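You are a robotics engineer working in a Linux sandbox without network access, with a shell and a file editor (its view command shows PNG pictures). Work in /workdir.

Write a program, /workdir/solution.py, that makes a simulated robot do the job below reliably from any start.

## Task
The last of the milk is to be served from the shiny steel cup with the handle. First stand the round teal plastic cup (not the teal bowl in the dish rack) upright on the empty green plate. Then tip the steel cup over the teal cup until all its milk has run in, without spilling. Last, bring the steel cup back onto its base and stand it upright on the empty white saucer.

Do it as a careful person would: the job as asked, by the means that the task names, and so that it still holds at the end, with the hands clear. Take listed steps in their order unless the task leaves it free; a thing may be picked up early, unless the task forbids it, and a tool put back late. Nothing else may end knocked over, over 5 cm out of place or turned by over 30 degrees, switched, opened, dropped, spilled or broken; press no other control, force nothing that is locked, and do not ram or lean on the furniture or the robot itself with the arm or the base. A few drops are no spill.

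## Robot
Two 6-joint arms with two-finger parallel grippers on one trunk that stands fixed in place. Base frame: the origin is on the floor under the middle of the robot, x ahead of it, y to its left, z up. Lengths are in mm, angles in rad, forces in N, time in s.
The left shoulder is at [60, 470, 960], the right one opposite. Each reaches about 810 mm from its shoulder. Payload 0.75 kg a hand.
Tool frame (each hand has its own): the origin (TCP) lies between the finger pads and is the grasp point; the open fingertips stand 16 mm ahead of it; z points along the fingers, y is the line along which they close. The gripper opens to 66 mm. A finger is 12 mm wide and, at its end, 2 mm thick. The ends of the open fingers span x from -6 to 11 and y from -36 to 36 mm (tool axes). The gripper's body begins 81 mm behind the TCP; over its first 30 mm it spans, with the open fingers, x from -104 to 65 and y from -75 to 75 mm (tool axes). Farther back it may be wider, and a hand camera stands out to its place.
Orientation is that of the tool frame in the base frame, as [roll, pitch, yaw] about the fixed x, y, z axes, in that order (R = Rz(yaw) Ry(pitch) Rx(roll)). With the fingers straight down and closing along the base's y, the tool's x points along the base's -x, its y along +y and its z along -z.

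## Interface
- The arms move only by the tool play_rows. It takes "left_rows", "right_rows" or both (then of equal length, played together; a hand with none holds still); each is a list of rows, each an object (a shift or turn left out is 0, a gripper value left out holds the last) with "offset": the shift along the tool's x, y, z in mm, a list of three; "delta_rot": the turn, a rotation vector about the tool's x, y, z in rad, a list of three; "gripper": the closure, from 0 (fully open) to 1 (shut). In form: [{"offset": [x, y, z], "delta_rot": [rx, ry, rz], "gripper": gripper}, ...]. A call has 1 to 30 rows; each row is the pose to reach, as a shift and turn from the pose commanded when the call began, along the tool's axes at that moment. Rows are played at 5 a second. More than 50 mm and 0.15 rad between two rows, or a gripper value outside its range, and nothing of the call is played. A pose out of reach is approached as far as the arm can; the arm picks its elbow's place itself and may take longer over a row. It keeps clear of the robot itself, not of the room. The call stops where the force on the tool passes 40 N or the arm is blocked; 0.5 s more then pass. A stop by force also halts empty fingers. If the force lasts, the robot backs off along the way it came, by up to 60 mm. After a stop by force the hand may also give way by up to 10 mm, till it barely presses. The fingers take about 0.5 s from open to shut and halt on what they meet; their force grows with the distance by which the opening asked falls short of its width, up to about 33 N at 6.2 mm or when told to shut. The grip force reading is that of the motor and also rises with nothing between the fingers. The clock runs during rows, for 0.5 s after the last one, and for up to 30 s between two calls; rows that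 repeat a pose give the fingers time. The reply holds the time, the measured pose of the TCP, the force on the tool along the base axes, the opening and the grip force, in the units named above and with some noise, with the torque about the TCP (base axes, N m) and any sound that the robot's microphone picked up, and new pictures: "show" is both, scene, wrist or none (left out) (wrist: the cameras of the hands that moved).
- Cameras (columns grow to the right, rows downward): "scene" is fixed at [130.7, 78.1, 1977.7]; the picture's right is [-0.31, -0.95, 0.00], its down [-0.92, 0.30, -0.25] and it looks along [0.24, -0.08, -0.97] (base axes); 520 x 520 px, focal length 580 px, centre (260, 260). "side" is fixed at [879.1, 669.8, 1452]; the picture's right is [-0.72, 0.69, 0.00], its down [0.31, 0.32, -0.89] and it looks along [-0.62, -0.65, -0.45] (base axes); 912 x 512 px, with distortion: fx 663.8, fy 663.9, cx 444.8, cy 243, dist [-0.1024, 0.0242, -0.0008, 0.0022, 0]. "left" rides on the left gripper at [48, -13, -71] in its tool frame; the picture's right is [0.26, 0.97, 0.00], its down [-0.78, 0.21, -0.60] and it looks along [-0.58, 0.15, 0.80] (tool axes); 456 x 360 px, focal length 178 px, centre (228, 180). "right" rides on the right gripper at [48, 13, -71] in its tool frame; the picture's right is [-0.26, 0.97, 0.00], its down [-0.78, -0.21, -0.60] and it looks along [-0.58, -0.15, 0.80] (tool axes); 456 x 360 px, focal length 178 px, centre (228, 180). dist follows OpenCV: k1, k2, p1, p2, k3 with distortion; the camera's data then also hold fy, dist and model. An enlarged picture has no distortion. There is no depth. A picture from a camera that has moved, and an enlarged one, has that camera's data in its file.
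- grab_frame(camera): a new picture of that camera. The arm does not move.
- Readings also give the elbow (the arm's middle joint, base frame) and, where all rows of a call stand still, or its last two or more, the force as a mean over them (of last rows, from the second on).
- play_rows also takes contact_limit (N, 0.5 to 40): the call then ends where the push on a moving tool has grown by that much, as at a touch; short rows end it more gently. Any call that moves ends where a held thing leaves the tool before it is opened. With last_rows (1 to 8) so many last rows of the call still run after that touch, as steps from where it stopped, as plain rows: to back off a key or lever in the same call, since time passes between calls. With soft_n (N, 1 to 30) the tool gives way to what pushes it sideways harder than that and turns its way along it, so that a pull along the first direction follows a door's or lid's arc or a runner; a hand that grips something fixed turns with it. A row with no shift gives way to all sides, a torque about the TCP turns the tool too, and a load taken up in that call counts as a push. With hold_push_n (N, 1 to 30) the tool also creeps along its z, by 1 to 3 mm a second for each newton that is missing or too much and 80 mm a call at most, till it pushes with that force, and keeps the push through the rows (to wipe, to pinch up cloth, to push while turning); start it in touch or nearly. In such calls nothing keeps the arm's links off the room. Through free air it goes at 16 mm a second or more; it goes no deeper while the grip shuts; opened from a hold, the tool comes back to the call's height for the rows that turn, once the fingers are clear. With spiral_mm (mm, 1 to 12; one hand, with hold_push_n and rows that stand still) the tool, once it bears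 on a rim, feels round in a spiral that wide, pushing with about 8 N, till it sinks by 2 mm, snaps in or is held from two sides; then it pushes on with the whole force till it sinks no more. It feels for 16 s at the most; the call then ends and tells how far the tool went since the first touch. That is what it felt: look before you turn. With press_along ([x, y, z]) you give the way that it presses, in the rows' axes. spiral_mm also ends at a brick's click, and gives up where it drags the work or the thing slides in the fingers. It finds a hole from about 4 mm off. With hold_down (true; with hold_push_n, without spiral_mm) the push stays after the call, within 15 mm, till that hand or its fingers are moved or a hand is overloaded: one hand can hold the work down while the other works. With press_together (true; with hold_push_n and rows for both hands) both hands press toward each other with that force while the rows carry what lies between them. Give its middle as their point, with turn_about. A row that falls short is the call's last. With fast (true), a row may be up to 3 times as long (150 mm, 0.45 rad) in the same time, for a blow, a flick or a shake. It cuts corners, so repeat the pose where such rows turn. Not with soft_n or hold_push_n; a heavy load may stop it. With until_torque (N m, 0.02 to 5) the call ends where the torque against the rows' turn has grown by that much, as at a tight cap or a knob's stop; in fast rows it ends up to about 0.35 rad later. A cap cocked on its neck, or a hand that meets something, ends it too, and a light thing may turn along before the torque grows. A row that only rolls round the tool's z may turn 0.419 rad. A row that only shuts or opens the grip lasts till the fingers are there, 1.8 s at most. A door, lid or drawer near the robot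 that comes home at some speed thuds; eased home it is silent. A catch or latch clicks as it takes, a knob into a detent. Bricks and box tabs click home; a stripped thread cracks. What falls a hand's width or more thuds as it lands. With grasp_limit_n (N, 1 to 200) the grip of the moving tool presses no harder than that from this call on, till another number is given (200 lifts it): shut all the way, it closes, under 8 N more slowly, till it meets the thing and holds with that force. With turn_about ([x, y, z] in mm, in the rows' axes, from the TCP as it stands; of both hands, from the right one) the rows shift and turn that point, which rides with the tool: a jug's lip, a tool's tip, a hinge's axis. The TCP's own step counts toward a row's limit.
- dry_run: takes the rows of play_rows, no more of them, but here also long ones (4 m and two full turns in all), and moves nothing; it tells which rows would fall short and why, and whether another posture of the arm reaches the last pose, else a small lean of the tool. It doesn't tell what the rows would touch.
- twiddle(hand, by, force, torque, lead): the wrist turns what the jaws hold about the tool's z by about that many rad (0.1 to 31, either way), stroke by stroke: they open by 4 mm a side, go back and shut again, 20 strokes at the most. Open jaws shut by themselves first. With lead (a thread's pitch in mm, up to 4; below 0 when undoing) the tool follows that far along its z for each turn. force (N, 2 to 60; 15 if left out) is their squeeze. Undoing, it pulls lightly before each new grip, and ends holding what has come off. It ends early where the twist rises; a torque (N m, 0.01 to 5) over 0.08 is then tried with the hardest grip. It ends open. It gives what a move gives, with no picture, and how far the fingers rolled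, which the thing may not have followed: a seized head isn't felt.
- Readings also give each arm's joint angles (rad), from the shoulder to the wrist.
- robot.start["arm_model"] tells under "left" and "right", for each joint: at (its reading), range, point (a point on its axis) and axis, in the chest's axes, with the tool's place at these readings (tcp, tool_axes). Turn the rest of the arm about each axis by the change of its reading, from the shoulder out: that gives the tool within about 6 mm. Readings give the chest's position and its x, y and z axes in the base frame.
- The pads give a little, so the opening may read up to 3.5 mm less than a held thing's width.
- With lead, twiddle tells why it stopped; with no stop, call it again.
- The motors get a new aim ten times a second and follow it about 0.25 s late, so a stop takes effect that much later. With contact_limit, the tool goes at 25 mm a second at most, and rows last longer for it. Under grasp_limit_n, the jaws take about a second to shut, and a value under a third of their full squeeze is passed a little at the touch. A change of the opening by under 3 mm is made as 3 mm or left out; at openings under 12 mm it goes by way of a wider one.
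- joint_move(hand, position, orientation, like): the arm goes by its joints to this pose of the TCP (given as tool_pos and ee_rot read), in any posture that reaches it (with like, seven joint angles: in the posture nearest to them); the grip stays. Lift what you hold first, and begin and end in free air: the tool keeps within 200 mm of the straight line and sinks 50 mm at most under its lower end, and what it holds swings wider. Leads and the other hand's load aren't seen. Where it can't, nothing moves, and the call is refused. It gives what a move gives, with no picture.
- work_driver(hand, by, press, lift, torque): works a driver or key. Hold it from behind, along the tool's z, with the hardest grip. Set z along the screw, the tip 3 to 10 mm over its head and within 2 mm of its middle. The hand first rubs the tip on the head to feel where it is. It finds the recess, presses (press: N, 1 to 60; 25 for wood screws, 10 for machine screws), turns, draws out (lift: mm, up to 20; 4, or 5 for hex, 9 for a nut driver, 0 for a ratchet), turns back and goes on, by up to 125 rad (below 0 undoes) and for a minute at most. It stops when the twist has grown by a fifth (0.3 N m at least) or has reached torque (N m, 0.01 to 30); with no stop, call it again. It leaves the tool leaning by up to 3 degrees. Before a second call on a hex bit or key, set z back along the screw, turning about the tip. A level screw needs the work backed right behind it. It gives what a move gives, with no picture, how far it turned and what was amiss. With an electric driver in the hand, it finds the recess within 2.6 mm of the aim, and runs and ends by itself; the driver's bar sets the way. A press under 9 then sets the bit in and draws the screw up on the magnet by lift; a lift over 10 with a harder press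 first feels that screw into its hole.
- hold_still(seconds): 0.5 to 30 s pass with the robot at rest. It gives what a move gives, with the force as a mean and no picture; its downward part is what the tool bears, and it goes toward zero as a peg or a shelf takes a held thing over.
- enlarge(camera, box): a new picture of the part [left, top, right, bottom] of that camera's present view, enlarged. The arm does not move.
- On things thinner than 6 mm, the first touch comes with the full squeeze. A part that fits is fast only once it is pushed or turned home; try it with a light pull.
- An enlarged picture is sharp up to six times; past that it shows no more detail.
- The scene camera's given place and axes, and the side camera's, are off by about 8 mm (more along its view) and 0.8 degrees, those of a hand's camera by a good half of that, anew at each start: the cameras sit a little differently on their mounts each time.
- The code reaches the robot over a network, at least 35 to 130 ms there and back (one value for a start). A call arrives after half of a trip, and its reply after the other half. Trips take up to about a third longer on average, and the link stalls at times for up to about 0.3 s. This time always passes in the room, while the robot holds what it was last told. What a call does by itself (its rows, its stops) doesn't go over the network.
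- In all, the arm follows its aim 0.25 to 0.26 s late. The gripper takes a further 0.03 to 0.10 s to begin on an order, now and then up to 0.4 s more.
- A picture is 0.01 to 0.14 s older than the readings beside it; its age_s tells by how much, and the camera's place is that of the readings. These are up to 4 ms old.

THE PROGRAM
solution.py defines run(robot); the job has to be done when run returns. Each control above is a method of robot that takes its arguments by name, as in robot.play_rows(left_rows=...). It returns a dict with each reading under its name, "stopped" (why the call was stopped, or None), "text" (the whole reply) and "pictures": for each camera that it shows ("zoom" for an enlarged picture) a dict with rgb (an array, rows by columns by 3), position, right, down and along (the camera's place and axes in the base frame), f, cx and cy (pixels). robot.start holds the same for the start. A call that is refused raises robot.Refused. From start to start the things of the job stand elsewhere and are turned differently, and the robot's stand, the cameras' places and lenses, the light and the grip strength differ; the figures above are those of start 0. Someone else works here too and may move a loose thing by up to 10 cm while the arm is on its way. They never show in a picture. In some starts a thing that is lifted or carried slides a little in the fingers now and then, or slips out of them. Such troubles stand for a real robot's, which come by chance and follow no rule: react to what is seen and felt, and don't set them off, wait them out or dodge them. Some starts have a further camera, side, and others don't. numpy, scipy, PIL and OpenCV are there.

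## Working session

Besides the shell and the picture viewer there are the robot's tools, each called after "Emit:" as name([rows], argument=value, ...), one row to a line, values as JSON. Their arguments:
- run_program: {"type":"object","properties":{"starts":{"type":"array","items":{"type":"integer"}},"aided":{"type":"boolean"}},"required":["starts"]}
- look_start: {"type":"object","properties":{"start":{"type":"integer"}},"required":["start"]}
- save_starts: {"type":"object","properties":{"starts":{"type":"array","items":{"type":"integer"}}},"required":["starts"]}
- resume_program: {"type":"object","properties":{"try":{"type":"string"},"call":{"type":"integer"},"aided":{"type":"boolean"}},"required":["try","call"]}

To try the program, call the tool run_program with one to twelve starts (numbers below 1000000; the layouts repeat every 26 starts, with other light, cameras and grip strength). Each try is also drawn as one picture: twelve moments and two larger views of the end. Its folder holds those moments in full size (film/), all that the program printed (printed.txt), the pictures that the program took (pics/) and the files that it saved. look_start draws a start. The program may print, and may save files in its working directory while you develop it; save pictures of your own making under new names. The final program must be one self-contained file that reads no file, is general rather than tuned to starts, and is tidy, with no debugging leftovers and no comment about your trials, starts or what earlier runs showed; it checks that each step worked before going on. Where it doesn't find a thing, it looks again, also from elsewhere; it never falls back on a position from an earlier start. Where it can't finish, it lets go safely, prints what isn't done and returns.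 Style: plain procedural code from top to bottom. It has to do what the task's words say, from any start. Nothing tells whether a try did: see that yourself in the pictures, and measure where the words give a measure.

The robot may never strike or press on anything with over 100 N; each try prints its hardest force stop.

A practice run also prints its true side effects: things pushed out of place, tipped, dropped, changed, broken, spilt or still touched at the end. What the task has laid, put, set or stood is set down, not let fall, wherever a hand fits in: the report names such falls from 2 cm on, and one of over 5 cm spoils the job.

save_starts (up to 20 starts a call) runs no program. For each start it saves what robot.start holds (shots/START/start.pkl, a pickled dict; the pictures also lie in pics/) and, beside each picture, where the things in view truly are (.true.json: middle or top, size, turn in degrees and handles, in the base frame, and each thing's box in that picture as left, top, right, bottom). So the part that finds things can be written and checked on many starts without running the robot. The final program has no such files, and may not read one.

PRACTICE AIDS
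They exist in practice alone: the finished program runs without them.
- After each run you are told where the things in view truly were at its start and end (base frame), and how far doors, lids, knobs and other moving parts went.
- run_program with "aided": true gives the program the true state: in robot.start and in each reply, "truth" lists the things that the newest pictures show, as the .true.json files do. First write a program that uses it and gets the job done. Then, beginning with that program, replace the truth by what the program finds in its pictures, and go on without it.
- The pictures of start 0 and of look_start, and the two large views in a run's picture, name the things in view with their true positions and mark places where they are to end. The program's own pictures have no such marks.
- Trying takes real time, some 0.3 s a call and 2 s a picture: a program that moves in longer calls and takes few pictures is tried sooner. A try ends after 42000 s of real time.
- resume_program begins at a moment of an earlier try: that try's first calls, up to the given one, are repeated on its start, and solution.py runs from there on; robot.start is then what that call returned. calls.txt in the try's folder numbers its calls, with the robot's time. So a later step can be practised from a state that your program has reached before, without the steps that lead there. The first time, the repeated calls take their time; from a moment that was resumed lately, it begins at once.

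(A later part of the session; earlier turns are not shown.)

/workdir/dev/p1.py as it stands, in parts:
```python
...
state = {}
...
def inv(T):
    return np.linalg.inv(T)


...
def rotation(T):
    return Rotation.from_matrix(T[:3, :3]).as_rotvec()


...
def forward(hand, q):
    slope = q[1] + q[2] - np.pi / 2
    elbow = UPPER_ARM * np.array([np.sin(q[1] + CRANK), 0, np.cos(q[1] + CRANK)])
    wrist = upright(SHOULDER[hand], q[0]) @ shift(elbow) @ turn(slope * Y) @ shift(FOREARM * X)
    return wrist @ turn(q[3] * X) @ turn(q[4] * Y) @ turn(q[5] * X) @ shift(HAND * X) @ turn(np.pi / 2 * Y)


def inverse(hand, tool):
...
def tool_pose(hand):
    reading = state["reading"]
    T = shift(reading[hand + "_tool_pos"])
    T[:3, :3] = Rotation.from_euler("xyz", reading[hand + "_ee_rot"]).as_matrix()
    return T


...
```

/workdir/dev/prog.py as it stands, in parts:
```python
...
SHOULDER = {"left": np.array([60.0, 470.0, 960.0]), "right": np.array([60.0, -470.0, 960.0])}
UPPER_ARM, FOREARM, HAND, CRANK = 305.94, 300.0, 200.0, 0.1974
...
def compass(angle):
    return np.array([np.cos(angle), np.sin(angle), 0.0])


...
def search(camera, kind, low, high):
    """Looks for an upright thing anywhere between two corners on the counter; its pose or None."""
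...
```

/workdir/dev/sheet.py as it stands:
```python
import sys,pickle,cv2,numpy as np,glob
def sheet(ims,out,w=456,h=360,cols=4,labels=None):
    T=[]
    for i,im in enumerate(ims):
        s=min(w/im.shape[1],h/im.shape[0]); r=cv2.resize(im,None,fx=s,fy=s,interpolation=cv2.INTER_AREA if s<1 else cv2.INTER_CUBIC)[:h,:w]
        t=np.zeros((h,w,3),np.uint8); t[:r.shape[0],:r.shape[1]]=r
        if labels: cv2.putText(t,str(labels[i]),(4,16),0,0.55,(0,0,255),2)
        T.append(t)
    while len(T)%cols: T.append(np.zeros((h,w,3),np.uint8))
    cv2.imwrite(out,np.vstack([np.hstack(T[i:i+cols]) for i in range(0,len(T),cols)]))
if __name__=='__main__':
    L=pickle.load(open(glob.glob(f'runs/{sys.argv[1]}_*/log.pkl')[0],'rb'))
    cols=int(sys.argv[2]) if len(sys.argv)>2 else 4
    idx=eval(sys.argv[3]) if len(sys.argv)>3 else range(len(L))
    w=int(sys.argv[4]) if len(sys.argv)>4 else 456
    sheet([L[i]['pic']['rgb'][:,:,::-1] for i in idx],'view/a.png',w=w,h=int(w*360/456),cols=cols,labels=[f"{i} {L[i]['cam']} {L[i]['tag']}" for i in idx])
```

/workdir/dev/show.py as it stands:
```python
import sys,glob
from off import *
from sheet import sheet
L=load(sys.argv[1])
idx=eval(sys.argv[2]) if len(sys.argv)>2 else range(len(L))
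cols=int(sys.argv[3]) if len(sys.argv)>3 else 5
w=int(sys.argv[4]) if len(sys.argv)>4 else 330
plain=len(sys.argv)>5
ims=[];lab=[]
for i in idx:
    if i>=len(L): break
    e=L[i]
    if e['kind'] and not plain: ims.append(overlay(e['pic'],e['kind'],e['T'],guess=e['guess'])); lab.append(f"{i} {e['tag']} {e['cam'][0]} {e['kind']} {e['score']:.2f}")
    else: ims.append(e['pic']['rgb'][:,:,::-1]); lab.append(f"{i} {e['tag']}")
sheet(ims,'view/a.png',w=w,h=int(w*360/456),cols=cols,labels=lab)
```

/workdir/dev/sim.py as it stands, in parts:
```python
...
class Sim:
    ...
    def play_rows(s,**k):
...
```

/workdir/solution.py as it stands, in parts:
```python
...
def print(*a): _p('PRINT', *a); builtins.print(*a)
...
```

View /workdir/view/a.png

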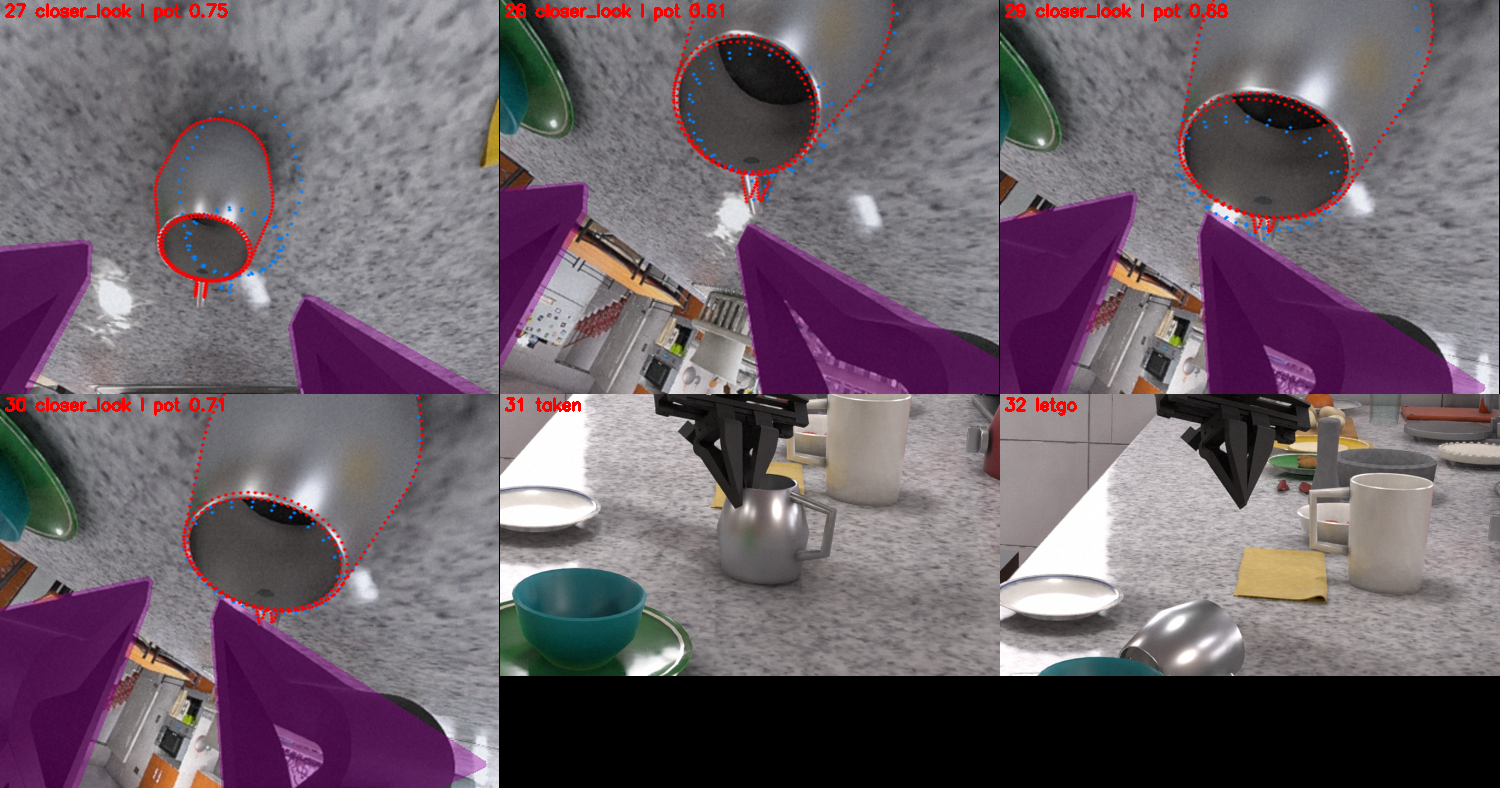

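```bash
cd /workdir; sed -n 69,135p runs/024_start11/out.txt | cut -c1-170; echo; grep -n "!!" runs/024_start12/out.txt | head -1
```

```text
[  65.7 c56] take left pot side=-1 q=[-48.3  53.2  43.4  35.9  31.1 -34.5]
[  65.7 c56] overlook 
[  71.3 c57]      left 19 [ 541.1   73.8 1069.3] F [-16.6  14.3  -7. ] o 66.0 q [40.  30.8 51.3 -1.7 60.6  2.1]
[  71.3 c58]   #21 closer_look left pot 0.72 [626.3  21.5 900.6] yaw -123 lean [-2.2  1. ] moved [-7.3 -0.6  0.6] true [625.1  28.9] foot 900.0 yaw -124 tilt 0
[  73.6 c59]      left 6 [ 543.2  -19.  1009.4] F [ 2.6 -3.5  5.4] o 66.0 q [ 51.2  37.9  61.4 -42.7  31.2  43.4]
[  73.6 c60]   #22 closer_look left pot 0.65 [623.5  23.9 896.9] yaw -123 lean [-3.4  0.5] moved [-2.8  2.4 -3.7] true [625.1  28.9] foot 900.0 yaw -124 tilt 0
[  75.2 c61]      left 2 [ 542.6  -19.7 1007.3] F [-2.9  5.4  2.7] o 22.0 q [ 51.3  38.   61.7 -43.2  30.7  43.6]
[  76.6 c62]      left 4 [555.5 -17.6 976.4] F [ 2.5 -3.7  5.4] o 22.0 q [ 49.6  40.4  64.  -47.6  24.5  51.3]
[  76.6 c63]   #23 closer_look left pot 0.52 [622.2  25.1 899. ] yaw -123 lean [-2.9  0.1] moved [-1.3  1.3  2.1] true [625.1  28.9] foot 900.0 yaw -124 tilt 0
[  77.6 c64]      left 1 [552.5 -16.7 970.3] F [ 16.1 -20.   -3.7] o 22.0 q [ 49.9  40.4  65.1 -50.   24.7  53. ]
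[  78.6 c65]      left 2 [551.6 -17.6 977.5] F [ 15.5 -19.9  -3.8] o 22.0 q [ 49.9  39.7  65.3 -49.6  24.3  52.5]
[  78.6 c66]   #24 closer_look left pot 0.54 [622.3  24.8 898.7] yaw -123 lean [-3.  -0.4] moved [ 0.1 -0.4 -0.4] true [625.1  28.9] foot 900.0 yaw -124 tilt 0
[  80.3 c67]      left 5 [574.7 -28.5 963.2] F [-16.9  20.4  -0.3] o 22.0 q [ 49.1  46.3  55.9 -45.2  26.1  47.3]
[  81.8 c68]      left 4 [582.9 -32.4 955.2] F [-17.   20.8   1.2] o 22.0 q [ 48.7  48.8  52.8 -44.7  25.8  46.5]
[  83.0 c69]      left 2 [583.8 -32.2 955.4] F [-16.7  18.2   0.6] o 9.0 q [ 48.6  49.   52.4 -43.6  26.   45.7]
[  83.0 c70]   #25 peek taken true [624.5  27.3] foot 900.0 yaw -122 tilt 0 | held [621.9  27.6 901.4] yaw -123 lean [0. 0.]
[  83.0 c70]   -> opening 9.0 level 1.4 grasp off [0.4 1.7 0.4]
[  83.0 c70] pour 
[  83.0 c70] carry [ 334.   -83.7 1000.4] yaw 172 lean [0. 0.]
[  84.8 c71]      left 5 [581.1 -28.6 964.3] F [ 12.9 -16.1 -12.4] o 9.0 q [ 48.5  47.8  52.1 -39.7  28.3  42. ]
[  86.4 c72]    !! stopped in row 5 (left hand): the force on the tool passed its limit at 40 N (the readings are from after the stop); the commanded pose is now the meas
[  86.4 c72]      left 5 [578.  -26.1 961.4] F [-1.9  2.4 -0.7] o 8.8 q [ 48.6  47.6  51.8 -37.   30.3  38.4]
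[  86.4 c72] PRINT Trying again, because the left arm was stopped: stopped in row 5 (left hand): the force on the tool passed its limit at 40 N (the readings are from aft
[  86.4 c72] clear_hands 
[  87.4 c73]      left 2 [578.1 -26.2 961.5] F [ 0.6 -0.4  1.2] o 8.8 q [ 48.6  47.6  51.8 -37.1  30.2  38.6]
[  87.4 c73] carry [594.8  44.9 933.4] yaw 177 lean [0. 0.]
[  89.8 c74]      left 5 [574.4 -22.6 964. ] F [ 18.2 -22.7 -16.2] o 7.0 q [ 48.6  46.9  51.5 -33.7  32.8  34.9]
[  91.3 c75]    !! stopped in row 5 (left hand): the force on the tool passed its limit at 40 N (the readings are from after the stop); the commanded pose is now the meas
[  91.3 c75]      left 5 [572.7 -20.7 964.2] F [-1.3  0.6  0.6] o 7.0 q [ 48.6  46.9  50.9 -32.1  34.6  32.7]
[  91.3 c75] PRINT Trying again, because the left arm was stopped: stopped in row 5 (left hand): the force on the tool passed its limit at 40 N (the readings are from aft
[  91.3 c75] clear_hands 
[  92.3 c76]      left 2 [572.7 -20.7 964.2] F [-1.1 -0.1  0.2] o 6.8 q [ 48.6  46.9  50.9 -32.1  34.6  32.8]
[  92.3 c76] carry [589.2  14.8 933.4] yaw -171 lean [0. 0.]
[  94.8 c77]      left 5 [567.7 -16.5 966.6] F [ 12.8 -15.  -16.4] o 6.8 q [ 48.7  46.1  50.7 -29.9  37.4  30.6]
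[  96.3 c78]    !! stopped in row 5 (left hand): the force on the tool passed its limit at 40 N (the readings are from after the stop); the commanded pose is now the meas
[  96.3 c78]      left 5 [565.3 -14.3 967. ] F [-2.9  2.3  1. ] o 6.8 q [ 48.8  46.   49.9 -28.5  39.6  28.6]
[  96.3 c78] PRINT Trying again, because the left arm was stopped: stopped in row 5 (left hand): the force on the tool passed its limit at 40 N (the readings are from aft
[  96.3 c78] clear_hands 
[  97.3 c79]      left 2 [565.4 -14.3 967. ] F [-1.3  3.1  0.1] o 6.8 q [ 48.8  46.1  49.9 -28.5  39.5  28.7]
[  97.3 c79] carry [589.2  14.8 933.4] yaw -171 lean [0. 0.]
[  99.8 c80]      left 5 [560.5 -12.  972.4] F [ 23.8 -28.  -12.1] o 6.6 q [ 48.7  45.4  49.1 -25.8  42.3  25.7]
[ 101.2 c81]    !! stopped in row 5 (left hand): the force on the tool passed its limit at 40 N (the readings are from after the stop); the commanded pose is now the meas
[ 101.2 c81]      left 5 [558.1  -8.4 972.8] F [-7.4 10.1 -2.6] o 6.4 q [ 48.7  45.3  48.5 -24.9  44.5  24.1]
[ 101.2 c81] PRINT Trying again, because the left arm was stopped: stopped in row 5 (left hand): the force on the tool passed its limit at 40 N (the readings are from aft
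[ 101.2 c81] clear_hands 
[ 102.2 c82]      left 2 [558.2  -8.4 972.9] F [-7.2  9.3 -3.4] o 6.4 q [ 48.7  45.3  48.5 -24.9  44.5  24.1]
[ 102.2 c82] carry [594.8  44.9 933.4] yaw -159 lean [0. 0.]
[ 104.7 c83]      left 5 [551.8  -0.9 997.1] F [ -0.6   1.2 -12.4] o 6.2 q [ 48.7  42.3  49.1 -23.8  47.1  23.1]
[ 106.4 c84]      left 5 [ 546.5    4.8 1024.9] F [  3.7  -4.4 -11.6] o 6.0 q [ 48.7  39.9  48.  -22.5  50.4  21.1]
[ 108.2 c85]      left 6 [ 548.6   -0.4 1013.6] F [ 17.  -21.3  12.4] o 6.0 q [ 48.9  39.7  51.8 -25.   44.8  23.6]
[ 109.8 c86]      left 5 [ 541.5    9.5 1026.8] F [ 10.6 -13.4  -7.9] o 6.0 q [ 48.7  37.5  52.1 -22.6  48.3  21.3]
[ 111.6 c87]      left 6 [ 544.1    7.7 1013.8] F [ 11.9 -14.4  10.2] o 6.0 q [ 48.8  37.   56.9 -26.1  42.3  25.1]
[ 113.3 c88]      left 5 [ 536.2   16.2 1021.5] F [ 7.4 -7.4 -9.3] o 5.8 q [ 48.7  35.5  56.5 -23.9  46.7  23.2]
[ 115.1 c89]      left 6 [ 537.8   13.6 1013.2] F [ 15.7 -19.   12.9] o 5.6 q [ 48.9  34.8  60.7 -27.1  40.9  26.6]
[ 116.7 c90]      left 5 [ 530.5   22.7 1018. ] F [ -0.4  -0.2 -14.3] o 5.2 q [ 48.7  33.6  60.4 -24.5  45.2  23.9]
[ 118.5 c91]      left 6 [ 533.3   19.5 1012.8] F [ 13.6 -17.   13.4] o 5.2 q [ 48.7  32.8  64.4 -27.9  38.9  27.7]
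[ 119.8 c92]      left 3 [ 525.5   30.2 1013.3] F [ 11.7 -17.2   0.5] o 5.0 q [ 48.8  26.9  80.  -50.6  23.   53.7]
[ 120.8 c93]      left 2 [ 525.7   30.5 1014.7] F [-3.9  6.9 -4. ] o 5.0 q [ 48.8  26.7  80.2 -52.2  22.9  55.1]
[ 123.6 c94]      left 11 [ 527.7   15.  1010.4] F [-14.3   7.8  10.6] o 4.0 q [ 36.8  30.4  76.7  64.5  27.9 -81.1]
[ 125.2 c95]      left 5 [ 527.8   15.4 1009.6] F [ 13.2 -12.2  23.5] o 4.0 q [ 36.8  30.4  76.8  64.3  27.6 -80.8]
[ 127.2 c96]    !! stopped in row 5 (left hand): the force on the tool passed its limit at 40 N (the readings are from after the stop); the commanded pose is now the meas
[ 127.2 c96]      left 5 [ 527.5   16.2 1010.1] F [ 3.8 -2.1  1.9] o 4.0 q [ 36.8  30.1  77.3  64.9  27.3 -81.3]
[ 127.2 c96] PRINT Trying again, because the left arm was stopped: stopped in row 5 (left hand): the force on the tool passed its limit at 40 N (the readings are from aft
[ 127.2 c96] clear_hands 
[ 128.2 c97]      left 2 [ 527.5   16.2 1010.1] F [ 2.9 -1.7  1.2] o 4.0 q [ 36.8  30.1  77.3  65.   27.3 -81.5]
[ 128.2 c98]   #26 peek letgo true [535.  14.] foot 888.0 yaw 131 tilt 62 | held [595.2  39.6 957. ] yaw -159 lean [-2.  -1.5]
[ 128.2 c98] let_go [595.2  39.6 957. ] yaw -159 lean [-2.  -1.5]

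137:[ 128.2 c112]    !! stopped in row 5 (right hand): the force on the tool passed its limit at 40 N (the readings are from after the stop); the commanded pose is now the measured one ['stopped in row 5 (right hand): the force on the tool passed its limit at 40 N (the readings are from after the stop); the commanded pose is now the measured one']
```

```bash
cd /workdir; n=$(grep -n "!!" runs/024_start12/out.txt | head -1 | cut -d: -f1); sed -n "$((n-25)),$((n+25))p" runs/024_start12/out.txt | cut -c1-170; for f in runs/0{15,16,17,18,19,24}_*/out.txt; do grep -A40 "take .* pot side=0" $f | grep -m2 "take \|-> opening" | tr '\n' ' ' | cut -c1-200 | sed "s|^|$f |"; echo; done | grep opening
```

```text
[ 105.9 c92]   #30 find scene cup 0.96 [347.2 -74.5 933.5] yaw -108 lean [-0.1 -0.1] moved [-8.   1.5 23.5] true [356. -79.] foot 909.0 yaw -130 tilt 0
[ 105.9 c93]   #31 find scene pot 0.60 [453.8 137.8 900.7] yaw -33 lean [ 0.1 -0. ] moved [ 4.6 16.8  0.7] true [455.9 129.8] foot 900.0 yaw -33 tilt 0
[ 105.9 c93] take right pot side=-1 q=[ 45.8  50.9  47.8  42.5  31.9 -43.1]
[ 105.9 c93] overlook 
[ 111.0 c94]      right 18 [ 378.7   51.1 1066.1] F [-11.4 -18.2  -6.6] o 65.8 q [58.9 27.6 57.2 -1.3 58.1  2.5]
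[ 111.0 c95]   #32 closer_look right pot 0.62 [454.1 129.9 891.3] yaw -34 lean [-0.1  2.2] moved [ 2.  -7.2 -8.7] true [455.9 129.8] foot 900.0 yaw -33 tilt 0
[ 113.3 c96]      right 7 [498.1  48.7 998.7] F [3.8 3.5 6.1] o 65.8 q [ 43.3  37.1  64.8  47.7  31.3 -49.7]
[ 113.3 c97]   #33 closer_look right pot 0.44 [470.4 145.7 901.8] yaw -34 lean [-1.3  1.5] moved [16.3 15.7 10.5] true [455.9 129.8] foot 900.0 yaw -33 tilt 0
[ 116.4 c98]      right 2 [498.7  47.8 994.5] F [-11.   -8.8  -0.8] o 21.8 q [ 43.2  37.2  65.3  48.7  30.9 -50.6]
[ 118.0 c99]      right 4 [523.5  75.8 983.4] F [-16.8 -17.1  -0.7] o 21.8 q [ 43.7  47.5  48.   38.9  36.1 -38.8]
[ 119.0 c100]      right 2 [519.6  76.1 976.4] F [17.  15.4  1.5] o 21.8 q [ 43.9  47.5  49.2  40.2  35.7 -40.3]
[ 119.0 c101]   #34 closer_look right pot 0.43 [461.9 143.4 904. ] yaw -34 lean [-1.3  3. ] moved [-8.4 -2.3  2.2] true [456.7 129.6] foot 900.0 yaw -25 tilt 0
[ 119.8 c102]      right 1 [515.5  72.9 973.4] F [21.6 18.8 -0.6] o 21.8 q [ 43.9  46.5  51.3  40.3  35.7 -39.5]
[ 120.6 c103]      right 1 [514.   72.5 977. ] F [20.2 18.3 -2.7] o 21.8 q [ 43.9  45.9  51.7  40.6  35.7 -39.2]
[ 120.6 c104]   #35 closer_look right pot 0.52 [464.2 142.  903.7] yaw -34 lean [-1.2  3.3] moved [ 2.3 -1.4 -0.2] true [456.7 129.6] foot 900.0 yaw -25 tilt 0
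[ 121.4 c105]      right 1 [514.6  71.6 981.2] F [-15.4 -13.    0.6] o 21.8 q [ 43.6  45.9  50.9  40.8  36.9 -39.5]
[ 122.4 c106]      right 1 [517.1  71.8 978.1] F [-14.  -13.2   0.7] o 21.8 q [ 43.6  46.3  50.9  40.8  36.2 -39.5]
[ 122.4 c107]   #36 closer_look right pot 0.50 [463.7 142.4 902.3] yaw -34 lean [-1.3  3.2] moved [-0.5  0.3 -1.4] true [456.7 129.6] foot 900.0 yaw -25 tilt 0
[ 124.0 c108]      right 5 [525.5  92.4 957.6] F [-23.9 -21.7  -2.1] o 21.8 q [ 44.6  54.1  39.6  36.3  38.7 -33.8]
[ 125.2 c109]      right 3 [527.9 101.9 953.7] F [-23.9 -22.2  -1.2] o 21.8 q [ 45.   58.1  32.7  34.1  41.  -31.1]
[ 126.3 c110]      right 2 [528.4 103.4 953.6] F [5.3 1.3 3.5] o 9.4 q [ 45.1  58.   33.3  34.9  40.  -31.7]
[ 126.3 c111]   #37 peek taken true [459.9 130.6] foot 900.0 yaw -18 tilt 0 | held [466.6 143.5 899.6] yaw -34 lean [-0.  0.]
[ 126.3 c111]   -> opening 9.4 level -0.4 grasp off [-0.1 -1.2  0.7]
[ 126.3 c111] pour 
[ 126.3 c111] carry [357.7 -98.8 998.6] yaw -84 lean [0. 0.]
[ 128.2 c112]    !! stopped in row 5 (right hand): the force on the tool passed its limit at 40 N (the readings are from after the stop); the commanded pose is now the me
[ 128.2 c112]      right 5 [523.9  99.7 955.4] F [0.  0.1 0.4] o 9.4 q [ 45.2  57.4  32.8  32.5  42.8 -29.3]
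[ 128.2 c112] PRINT Trying again, because the right arm was stopped: stopped in row 5 (right hand): the force on the tool passed its limit at 40 N (the readings are from 
[ 128.2 c112] clear_hands 
[ 129.1 c113]      right 2 [524.   99.6 955.3] F [ 0.   0.4 -0.2] o 9.4 q [ 45.2  57.4  32.8  32.5  42.8 -29.3]
[ 129.1 c113] carry [452.1 137.1 931.6] yaw -69 lean [0. 0.]
[ 130.9 c114]    !! stopped in row 4 (right hand): the force on the tool passed its limit at 40 N (the readings are from after the stop); the commanded pose is now the me
[ 130.9 c114]      right 5 [522.2  97.4 956. ] F [6.7 5.2 1. ] o 9.4 q [ 45.1  57.1  32.6  31.5  44.2 -28.5]
[ 130.9 c114] PRINT Trying again, because the right arm was stopped: stopped in row 4 (right hand): the force on the tool passed its limit at 40 N (the readings are from 
[ 130.9 c114] clear_hands 
[ 131.8 c115]      right 2 [522.3  97.3 955.8] F [5.6 5.9 2. ] o 9.4 q [ 45.1  57.1  32.6  31.6  44.1 -28.5]
[ 131.8 c115] carry [452.1 137.1 931.6] yaw -69 lean [0. 0.]
[ 134.1 c116]    !! stopped in row 5 (right hand): the force on the tool passed its limit at 40 N (the readings are from after the stop); the commanded pose is now the me
[ 134.1 c116]      right 5 [519.3  93.2 957.7] F [5.2 4.1 2.1] o 9.4 q [ 45.   57.   31.6  29.9  47.2 -26.9]
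[ 134.1 c116] PRINT Trying again, because the right arm was stopped: stopped in row 5 (right hand): the force on the tool passed its limit at 40 N (the readings are from 
[ 134.1 c116] clear_hands 
[ 135.1 c117]      right 2 [519.3  93.1 957.5] F [4.4 3.9 1.2] o 9.4 q [ 45.   57.   31.6  29.9  47.1 -27. ]
[ 135.1 c117] carry [452.1 137.1 931.6] yaw -69 lean [0. 0.]
[ 137.1 c118]    !! stopped in row 5 (right hand): the force on the tool passed its limit at 40 N (the readings are from after the stop); the commanded pose is now the me
[ 137.1 c118]      right 5 [516.9  89.3 958.1] F [9.2 7.  3.1] o 9.4 q [ 44.9  56.7  31.3  28.9  49.2 -26.5]
[ 137.1 c118] PRINT Trying again, because the right arm was stopped: stopped in row 5 (right hand): the force on the tool passed its limit at 40 N (the readings are from 
[ 137.1 c118] clear_hands 
[ 138.0 c119]      right 2 [517.   89.4 958. ] F [7.7 6.6 3.2] o 9.4 q [ 44.9  56.7  31.3  28.9  49.1 -26.5]
[ 138.0 c119] carry [452.1 137.1 931.6] yaw -69 lean [0. 0.]
[ 139.8 c120]    !! stopped in row 5 (right hand): the force on the tool passed its limit at 40 N (the readings are from after the stop); the commanded pose is now the me
[ 139.8 c120]      right 5 [515.6  85.7 957.7] F [8.6 7.7 3.1] o 9.4 q [ 44.9  56.3  31.3  27.8  50.5 -25.4]
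runs/019_start0/out.txt [ 221.2 c175] take left pot side=0 q=[-31.4  32.6  63.3 -25.7  61.7  24.7] [ 235.9 c188]   -> opening 3.5 level -8.8 grasp off [-0.7 -1.3 -1.2] 
runs/019_start12/out.txt [  66.0 c65] take left pot side=0 q=[-37.9  32.   60.8 -12.5  70.3  -7.8] [  84.2 c81]   -> opening 5.0 level -2.3 grasp off [ 1.9 -0.7  1. ] 
runs/019_start2/out.txt [  75.5 c68] take left pot side=0 q=[-30.5  39.   55.9 -32.9  56.1  31.8] [  92.8 c82]   -> opening 7.7 level -0.1 grasp off [-1.7  0.8 -0.9] 
runs/019_start3/out.txt [ 120.0 c105] take right pot side=0 q=[ 27.9  32.7  66.8  -0.9  38.3 -20.8] [ 138.1 c119]   -> opening 6.1 level 1.3 grasp off [ 0.1 -0.1  0.9] 
runs/024_start0/out.txt [  81.2 c75] take left pot side=0 q=[-31.4  32.6  63.3 -25.7  61.7  24.7] [  96.6 c86]   -> opening 3.7 level -8.8 grasp off [-0.3 -2.2  0.7] 
runs/024_start12/out.txt [  60.5 c54] take left pot side=0 q=[-41.   31.1  62.6  -2.   65.6 140.4] [  79.1 c68]   -> opening 4.8 level -4.1 grasp off [0.3 0.3 0.7] 
runs/024_start2/out.txt [  77.3 c70] take left pot side=0 q=[-30.6  38.9  55.9 -33.   56.1  31.8] [  95.3 c84]   -> opening 7.0 level -1.2 grasp off [-1.9 -0.6 -1.6] 
runs/024_start3/out.txt [  65.2 c56] take right pot side=0 q=[ 31.   32.8  66.8 -17.4  40.9   3.9] [  86.8 c73]   -> opening 7.0 level 1.4 grasp off [-1.4 -0.7 -1. ] 
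```

```bash
cd /workdir; export OMP_NUM_THREADS=1; python3 dev/show.py 024_start12 "range(32,38)" 3 500; head -c 900 runs/024_start11/calls.txt; echo; grep -A32 "take left pot side=0" runs/019_start2/out.txt | cut -c1-170 | tail -18
```

```text
1 3.0 s play_rows
2 3.1 s enlarge
3 5.4 s play_rows
4 5.5 s enlarge
5 7.3 s play_rows
6 7.4 s enlarge
7 9.7 s play_rows
8 9.8 s enlarge
9 9.9 s grab_frame
10 10.8 s enlarge
11 11.0 s grab_frame
12 11.8 s enlarge
13 12.0 s grab_frame
14 12.7 s enlarge
15 12.9 s grab_frame
16 13.7 s enlarge
17 18.1 s play_rows
18 18.2 s enlarge
19 20.0 s play_rows
20 20.1 s enlarge
21 21.3 s play_rows
22 22.7 s play_rows
23 22.8 s enlarge
24 23.7 s play_rows
25 23.8 s enlarge
26 25.5 s play_rows
27 26.9 s play_rows
28 29.6 s play_rows
29 29.7 s enlarge
30 32.1 s play_rows
31 37.3 s play_rows
32 37.4 s enlarge
33 42.3 s play_rows
34 42.4 s enlarge
35 42.7 s enlarge
36 44.3 s play_rows
37 44.4 s enlarge
38 44.6 s enlarge
39 46.0 s play_rows
40 46.9 s play_rows
41 47.7 s play_rows
42 48.5 s play_rows
43 49.3 s play_rows
44 50.3 s play_rows
45 50.4 s enlarge
46 51.6 s play_rows
47 54.5 s play_rows
48 55.7 s pl
[  92.8 c82]   #31 peek taken true [570.8  74.1] foot 900.0 yaw -38 tilt 1 | held [567.3  73.9 899.9] yaw -28 lean [-0.  0.]
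[  92.8 c82]   -> opening 7.7 level -0.1 grasp off [-1.7  0.8 -0.9]
[  92.8 c82] carry [544.8  60.6 924.9] yaw -38 lean [0. 0.]
[  94.7 c83]      left 5 [ 548.6   54.4 1002.7] F [ -5.4   3.4 -11.6] o 5.4 q [ 33.   37.7  54.3  29.7  56.3 -29.9]
[  95.7 c84]      left 2 [ 550.9   52.9 1008.2] F [ 7.8 -5.5 -6.8] o 4.8 q [ 33.   37.6  53.8  30.1  55.8 -31.2]
[  97.3 c85]      left 5 [ 526.3   43.9 1010.2] F [-20.2  12.7  -9. ] o 4.8 q [ 33.3  37.6  53.5  34.8  61.3 -40. ]
[  97.3 c86]   #32 peek carried true [553.9  51.2] foot 914.0 yaw -52 tilt 13 | held [546.2  60.7 926.8] yaw -38 lean [-0. -0.]
[  97.3 c86]   -> [546.2  60.7 926.8] yaw -38 lean [-0. -0.] opening 4.8
[  97.3 c86] put_down [544.8  60.6 899.9] yaw -38 lean [0. 0.]
[  99.4 c87]      left 6 [523.7  41.7 990. ] F [ 4.2 -2.6  4.1] o 4.8 q [ 33.4  37.8  57.3  37.1  58.  -43.5]
[ 100.2 c88]      left 1 [523.1  40.7 989.2] F [12.5 -7.7 10.1] o 4.8 q [ 33.4  37.8  57.6  37.5  57.8 -44.1]
[ 101.1 c89]      left 1 [523.4  39.9 988.6] F [ 14.2 -10.1  12.2] o 4.8 q [ 33.5  37.8  57.9  37.9  57.3 -44.7]
[ 101.9 c90]      left 1 [523.8  39.6 988.5] F [15.7 -9.1 11.9] o 4.8 q [ 33.5  37.7  58.2  38.1  56.9 -45. ]
[ 102.8 c91]      left 1 [523.6  39.8 988.5] F [16.  -9.8 12.8] o 4.8 q [ 33.5  37.5  58.6  38.3  56.5 -45.3]
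[ 102.8 c92]   #33 peek letgo true [551.4  48.8] foot 897.0 yaw -50 tilt 11 | held [544.9  53.9 905. ] yaw -39 lean [-1.6 -0.8]
[ 102.8 c92] let_go [544.9  53.9 905. ] yaw -39 lean [-1.6 -0.8]
[ 104.3 c93]      left 2 [521.9  38.9 988.9] F [ 2.2 -2.6  8.7] o 31.4 q [ 33.6  37.3  58.8  38.3  56.4 -45.8]
[ 107.1 c94]      left 11 [ 520.7   59.6 1064.2] F [ 0.6 -0.8 -7. ] o 32.0 q [ 32.1  34.7  48.4  33.7  68.7 -36.8]
```

View /workdir/view/a.png

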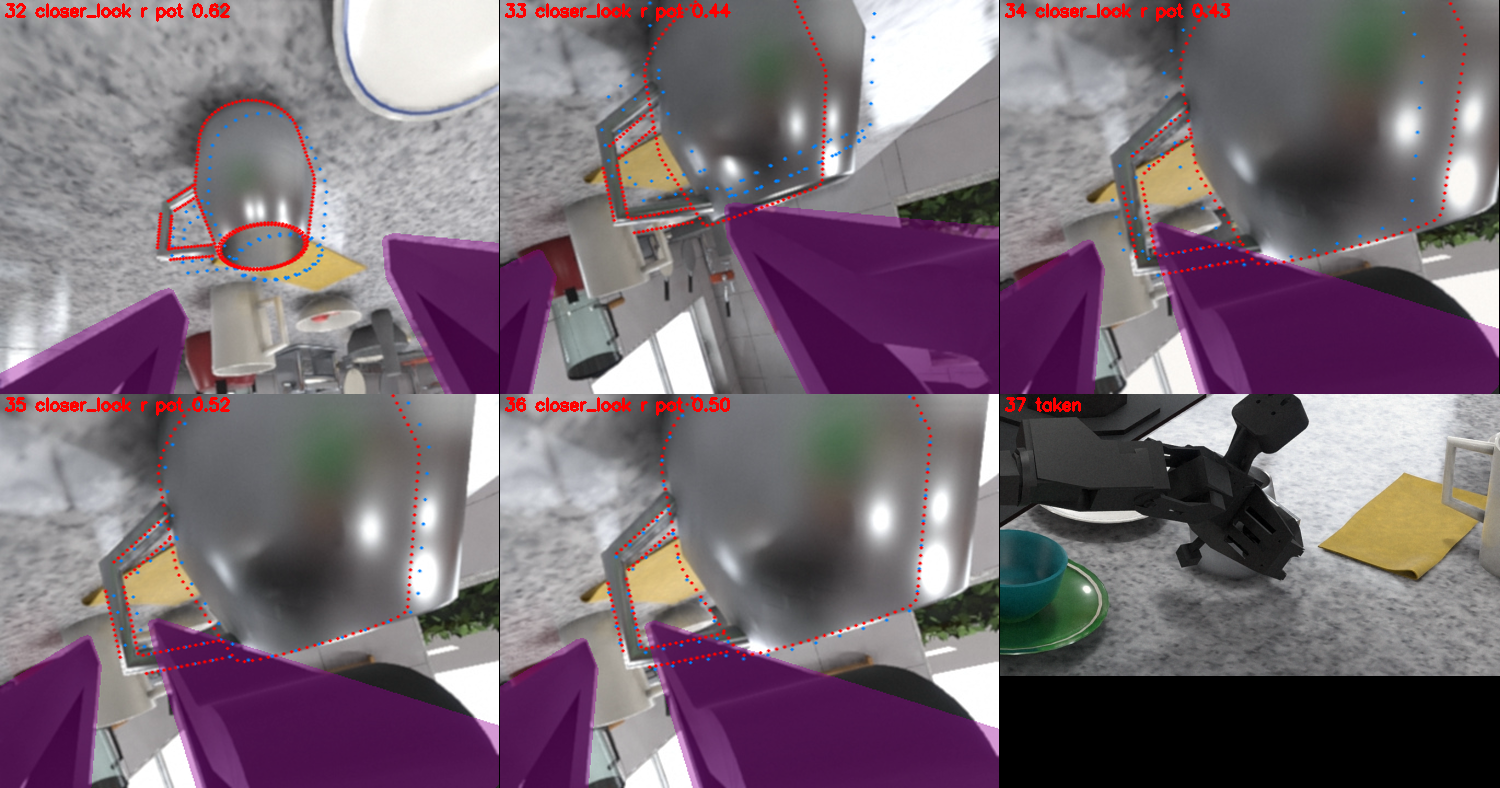

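```bash
cd /workdir; cat > dev/e9.py <<'EOF'

np.set_printoptions(precision=2, suppress=True, linewidth=200)
def jac(hand,q):
    T=forward(hand,q); J=np.zeros((6,6))
    for i in range(6):
        d=np.zeros(6); d[i]=1e-5; U=forward(hand,q+d)
        J[:3,i]=(U[:3,3]-T[:3,3])/1e-5/1000; J[3:,i]=rotation(U@inv(T))/1e-5
    return J
def run(robot):
    state.update(robot=robot,reading=robot.start); h='left'
    out=open('out.txt','w',buffering=1); tot=np.zeros(6)
    def show(tag):
        r=state['reading']; q=inverse(h,tool_pose(h)); W=np.r_[r[h+'_ft_force'],r[h+'_moment']]
        print(tag,'cmd',tot[1:3],'q',np.degrees(q[1:3]),'tau',-(jac(h,q).T@W),'F %.0f'%np.linalg.norm(W[:3]),'z',r[h+'_tool_pos'][2],'o',r[h+'_opening'],r['stopped'] or '',file=out)
    q0=inverse(h,tool_pose(h))
    def step(a,b,w=0,n=1):
        d=np.array([0,a,b,0,0,0.]); qa=q0+np.radians(tot)
        rows=[]
        for k in range(1,n+1):
            m=inv(forward(h,qa))@forward(h,qa+np.radians(d*k/n))
            rows.append({'offset':m[:3,3].tolist(),'delta_rot':rotation(m).tolist()})
        state['reading']=robot.play_rows(left_rows=rows+rows[-1:]); tot[:]+=d; show(f'{a:+.1f} {b:+.1f}')
    show('start')
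    for _ in range(9): step(-0.5,-0.5)
    for _ in range(4): step(-0.8,-0.2)
    for _ in range(8): step(0.5,0)
    for _ in range(8): step(0,0.5)
    for _ in range(5): step(0,-0.6)
    for _ in range(6): step(-0.6,0)
EOF
cat dev/p1.py dev/e9.py > solution.py
```

```text
(no output)
```

Emit:
resume_program(try="024_start11", call=70, aided=true)

```text
start 11: the program ran to its end; ended at 124 s after 40 calls; force stops 1, the hardest at 40 N; side effects: milk pot is still touched; picture: runs/025_start11/film.png
truly, at the start (base frame, mm): plastic cup middle [568.0, -280.0, 925.0], turned 28.0 degrees; bread plate middle [347.0, -73.0, 911.0], turned 88.0 degrees; milk pot middle [615.0, 14.0, 942.0], turned 56.0 degrees; saucer middle [349.0, 195.0, 911.0], turned -6.0 degrees; wiping cloth middle [564.0, 350.0, 901.0], its own corners [[516.0, 451.0, 901.0], [514.0, 253.0, 901.0], [519.0, 250.0, 903.0], [517.0, 449.0, 904.0]], 53% lying open; strawberry middle [625.0, 514.0, 917.0], turned -91.0 degrees; fruit dish middle [640.0, 510.0, 921.0], turned -90.0 degrees; pestle middle [620.0, 680.0, 970.0], turned -90.0 degrees
truly, at the end (base frame, mm): plastic cup middle [347.0, -78.0, 934.0], turned 57.0 degrees; bread plate middle [347.0, -73.0, 911.0], turned 88.0 degrees; milk pot middle [621.0, 4.0, 944.0], turned 53.0 degrees; saucer middle [349.0, 195.0, 911.0], turned -6.0 degrees; milk jug middle [657.0, 340.0, 960.0], turned 0.0 degrees; wiping cloth middle [564.0, 350.0, 901.0], its own corners [[516.0, 451.0, 901.0], [514.0, 253.0, 901.0], [519.0, 250.0, 903.0], [517.0, 449.0, 904.0]], 53% lying open
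```

```bash
cd /workdir; cat $(ls -d runs/025*)/out.txt
```

```text
start cmd [0. 0.] q [48.83 52.6 ] tau [-1.89  1.07 -2.92  0.14 -2.31  0.02] F 24 z 955.3 o 9.0 
-0.5 -0.5 cmd [-0.5 -0.5] q [48.8  52.47] tau [-2.65 -0.08 -3.19  0.32 -2.48  0.17] F 21 z 957.4 o 9.0 
-0.5 -0.5 cmd [-1. -1.] q [48.81 52.13] tau [-0.91 -3.54 -5.49  0.56 -2.89  0.01] F 22 z 959.2 o 9.0 
-0.5 -0.5 cmd [-1.5 -1.5] q [48.78 51.63] tau [-0.16 -2.64 -1.36  0.46 -0.4   0.26] F 4 z 965.0 o 9.0 
-0.5 -0.5 cmd [-2. -2.] q [48.74 51.61] tau [-0.28 -4.78 -5.01  0.79 -2.08  0.2 ] F 15 z 965.4 o 9.2 
-0.5 -0.5 cmd [-2.5 -2.5] q [48.72 50.78] tau [-0.85 -6.63 -5.88  0.94 -2.08  0.27] F 15 z 971.5 o 9.2 
-0.5 -0.5 cmd [-3. -3.] q [48.69 50.79] tau [ 1.31 -7.   -2.2   0.71  0.51  0.25] F 18 z 973.4 o 9.2 
-0.5 -0.5 cmd [-3.5 -3.5] q [48.63 50.13] tau [-0.98 -8.33 -5.32  0.91 -1.22  0.28] F 12 z 978.8 o 9.2 
-0.5 -0.5 cmd [-4. -4.] q [48.53 50.11] tau [  0.61 -10.26  -4.72   1.    -0.26   0.27] F 19 z 980.5 o 9.2 
-0.5 -0.5 cmd [-4.5 -4.5] q [48.53 49.26] tau [  1.52 -12.3   -5.97   1.09  -0.28   0.16] F 21 z 986.6 o 9.2 
-0.8 -0.2 cmd [-5.3 -4.7] q [48.44 48.9 ] tau [  1.56 -13.98  -6.76   1.22  -0.26   0.16] F 24 z 990.9 o 9.2 
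-0.8 -0.2 cmd [-6.1 -4.9] q [48.32 48.65] tau [  1.77 -13.94  -4.83   1.23   0.84   0.34] F 34 z 994.8 o 9.2 
-0.8 -0.2 cmd [-6.9 -5.1] q [48.3  48.18] tau [  1.68 -16.88  -6.79   1.29   0.57   0.16] F 35 z 998.1 o 9.2 
-0.8 -0.2 cmd [-7.7 -5.3] q [48.37 48.05] tau [-1.36 -2.02 -2.51  0.27 -1.18  0.07] F 10 z 997.4 o 9.2 stopped in row 2 (left hand): the force on the tool passed its limit at 40 N (the readings are from after the stop); the commanded pose is now the measured one
+0.5 +0.0 cmd [-7.2 -5.3] q [48.76 48.13] tau [-3.29 -1.85 -5.21  0.46 -3.45  0.17] F 30 z 990.3 o 9.2 
+0.5 +0.0 cmd [-6.7 -5.3] q [48.9  48.13] tau [0.43 1.38 1.61 0.16 0.59 0.29] F 6 z 990.6 o 9.2 
+0.5 +0.0 cmd [-6.2 -5.3] q [49.44 48.49] tau [-1.21 -0.51 -2.32  0.31 -1.67  0.15] F 14 z 981.0 o 9.2 
+0.5 +0.0 cmd [-5.7 -5.3] q [50.21 48.29] tau [-2.78 -1.   -3.42  0.46 -2.33  0.28] F 21 z 971.5 o 9.2 
+0.5 +0.0 cmd [-5.2 -5.3] q [50.39 48.4 ] tau [-1.02 -0.35 -2.18  0.33 -1.36  0.17] F 15 z 968.7 o 9.2 
+0.5 +0.0 cmd [-4.7 -5.3] q [50.59 48.46] tau [-0.02  2.53  1.46  0.03  0.06  0.22] F 4 z 967.5 o 9.2 
+0.5 +0.0 cmd [-4.2 -5.3] q [51.01 48.46] tau [-2.69  0.05 -3.93  0.11 -2.99 -0.08] F 29 z 961.0 o 9.0 
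+0.5 +0.0 cmd [-3.7 -5.3] q [51.65 47.97] tau [-2.57  0.3  -3.84  0.08 -3.13 -0.06] F 29 z 956.3 o 7.2 
+0.0 +0.5 cmd [-3.7 -4.8] q [51.7  47.81] tau [-1.84  1.84 -2.32 -0.05 -2.26 -0.08] F 26 z 956.0 o 7.2 
+0.0 +0.5 cmd [-3.7 -4.3] q [51.7  47.91] tau [-0.11  2.25  0.18 -0.17 -0.25 -0.07] F 10 z 955.9 o 7.2 
+0.0 +0.5 cmd [-3.7 -3.8] q [51.68 48.  ] tau [-1.23  3.64  0.31 -0.56 -0.68 -0.27] F 16 z 955.2 o 7.2 
+0.0 +0.5 cmd [-3.7 -3.3] q [51.53 48.49] tau [ 3.28  5.61  6.19 -0.94  3.14 -0.33] F 20 z 954.6 o 7.2 
+0.0 +0.5 cmd [-3.7 -2.8] q [51.01 49.63] tau [-0.55  4.67  2.57 -0.86  0.69 -0.38] F 7 z 953.7 o 7.4 
+0.0 +0.5 cmd [-3.7 -2.3] q [50.96 49.66] tau [ 2.58  6.31  5.99 -0.91  2.68 -0.3 ] F 16 z 953.7 o 7.4 
+0.0 +0.5 cmd [-3.7 -1.8] q [50.94 49.83] tau [ 3.68  8.95  8.85 -1.05  3.92 -0.21] F 26 z 953.5 o 7.4 
+0.0 +0.5 cmd [-3.7 -1.3] q [50.87 50.  ] tau [ 1.53  8.37  8.07 -1.15  3.69 -0.24] F 21 z 953.3 o 7.4 
+0.0 -0.6 cmd [-3.7 -1.9] q [50.7  50.12] tau [ 0.36  5.97  3.47 -0.93  0.73 -0.39] F 8 z 953.0 o 7.4 
+0.0 -0.6 cmd [-3.7 -2.5] q [50.74 49.97] tau [ 0.02  6.88  3.36 -0.58  0.47 -0.1 ] F 12 z 953.6 o 7.4 
+0.0 -0.6 cmd [-3.7 -3.1] q [50.91 49.6 ] tau [ 0.86  5.81  3.8  -0.55  1.03 -0.07] F 8 z 954.0 o 7.2 
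+0.0 -0.6 cmd [-3.7 -3.7] q [51.02 49.27] tau [-0.69  4.84  1.25 -0.23 -0.62  0.05] F 14 z 954.5 o 7.2 
+0.0 -0.6 cmd [-3.7 -4.3] q [51.05 49.39] tau [-0.71  3.54  0.29 -0.36 -0.99 -0.15] F 14 z 954.5 o 7.2 
-0.6 +0.0 cmd [-4.3 -4.3] q [51.21 48.7 ] tau [-0.59  2.13 -0.16  0.11 -0.92  0.18] F 11 z 956.0 o 7.2 
-0.6 +0.0 cmd [-4.9 -4.3] q [51.24 48.59] tau [-0.21  0.66 -0.    0.04 -0.35  0.07] F 3 z 955.9 o 7.0 
-0.6 +0.0 cmd [-5.5 -4.3] q [51.22 48.72] tau [ 2.21 -0.31  2.43  0.08  2.    0.17] F 19 z 956.0 o 7.0 
-0.6 +0.0 cmd [-6.1 -4.3] q [51.17 48.79] tau [ 1.81 -2.76  0.14  0.12  1.23 -0.04] F 14 z 956.0 o 7.0 
-0.6 +0.0 cmd [-6.7 -4.3] q [51.02 48.85] tau [-0.5  -5.16 -2.99  0.56 -0.47  0.19] F 8 z 956.4 o 7.0 
-0.6 +0.0 cmd [-7.3 -4.3] q [51.02 48.63] tau [ 0.53 -6.88 -4.21  0.61 -0.64  0.02] F 10 z 957.2 o 7.0 
```

```bash
cd /workdir; export OMP_NUM_THREADS=1; cat > dev/t23.py <<'EOF'
import re,glob
from off import *
def G(h,tcp,q):
    q2,q3=np.radians(q[1:3]); xe=UPPER_ARM*np.sin(q2+CRANK); xw=xe+300*np.cos(q2+q3-np.pi/2)
    w=compass(np.radians(q[0])*(-1 if h=='left' else 1)); xt=(tcp-SHOULDER[h])@w
    return 9.81e-3*(0.79*0.87*xe+0.32*(xe+(xw-xe)/3)+0.41*(xe+0.84*(xw-xe))+0.115*xw+0.7*(xw+0.55*(xt-xw))),xt
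rows=[]
for f in sorted(glob.glob('runs/*/out.txt')):
    held=None; prev={}; stop=False
    for l in open(f):
        m=re.search(r'take (left|right) (pot|cup) side=(\S+)',l)
        if m: taking=m.groups()
        if '-> opening' in l: held=taking
        if 'let_go' in l: held=None
        if '!!' in l and 'force' in l: stop=True
        m=re.search(r'\] +(left|right) (\d+) \[(.*?)\] F \[(.*?)\] o (\S+) q \[(.*?)\]',l)
        if m:
            h=m[1]; tcp,F,q=(np.array(m[k].split(),float) for k in (3,4,6))
            if h in prev and len(q)==6:
                g,xt=G(h,*prev[h]); dq=q-prev[h][1]
                if held and held[0]==h and held[1]=='pot' and (stop or dq[1]<-0.3) and g>8.6: rows.append((g+xt*3e-3,f[5:-8],l[8:14],held[2],round(g,2),int(xt),prev[h][1][1:3],dq[1:3].round(1),F[2],int(np.linalg.norm(F)),'STOP' if stop else ''))
                if (not held or held[0]!=h or held[1]=='cup') and g>10.3 and dq[1]<-0.3: print('empty',f[5:-8],round(g,2),prev[h][1][1:3],dq[1:3].round(1),F[2],int(np.linalg.norm(F)),stop)
            prev[h]=(tcp,q); stop=False
seen=set()
for r in sorted(rows,key=lambda r:r[0]):
    if (r[1],r[-1],round(r[0],1)) in seen: continue
    seen.add((r[1],r[-1],round(r[0],1))); print('%.2f'%r[0],*r[1:])
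EOF
python3 dev/t23.py | cut -c1-120
```

```text
Traceback (most recent call last):
  File "/workdir/dev/t23.py", line 13, in <module>
    if '-> opening' in l: held=taking
                               ^^^^^^
NameError: name 'taking' is not defined
```

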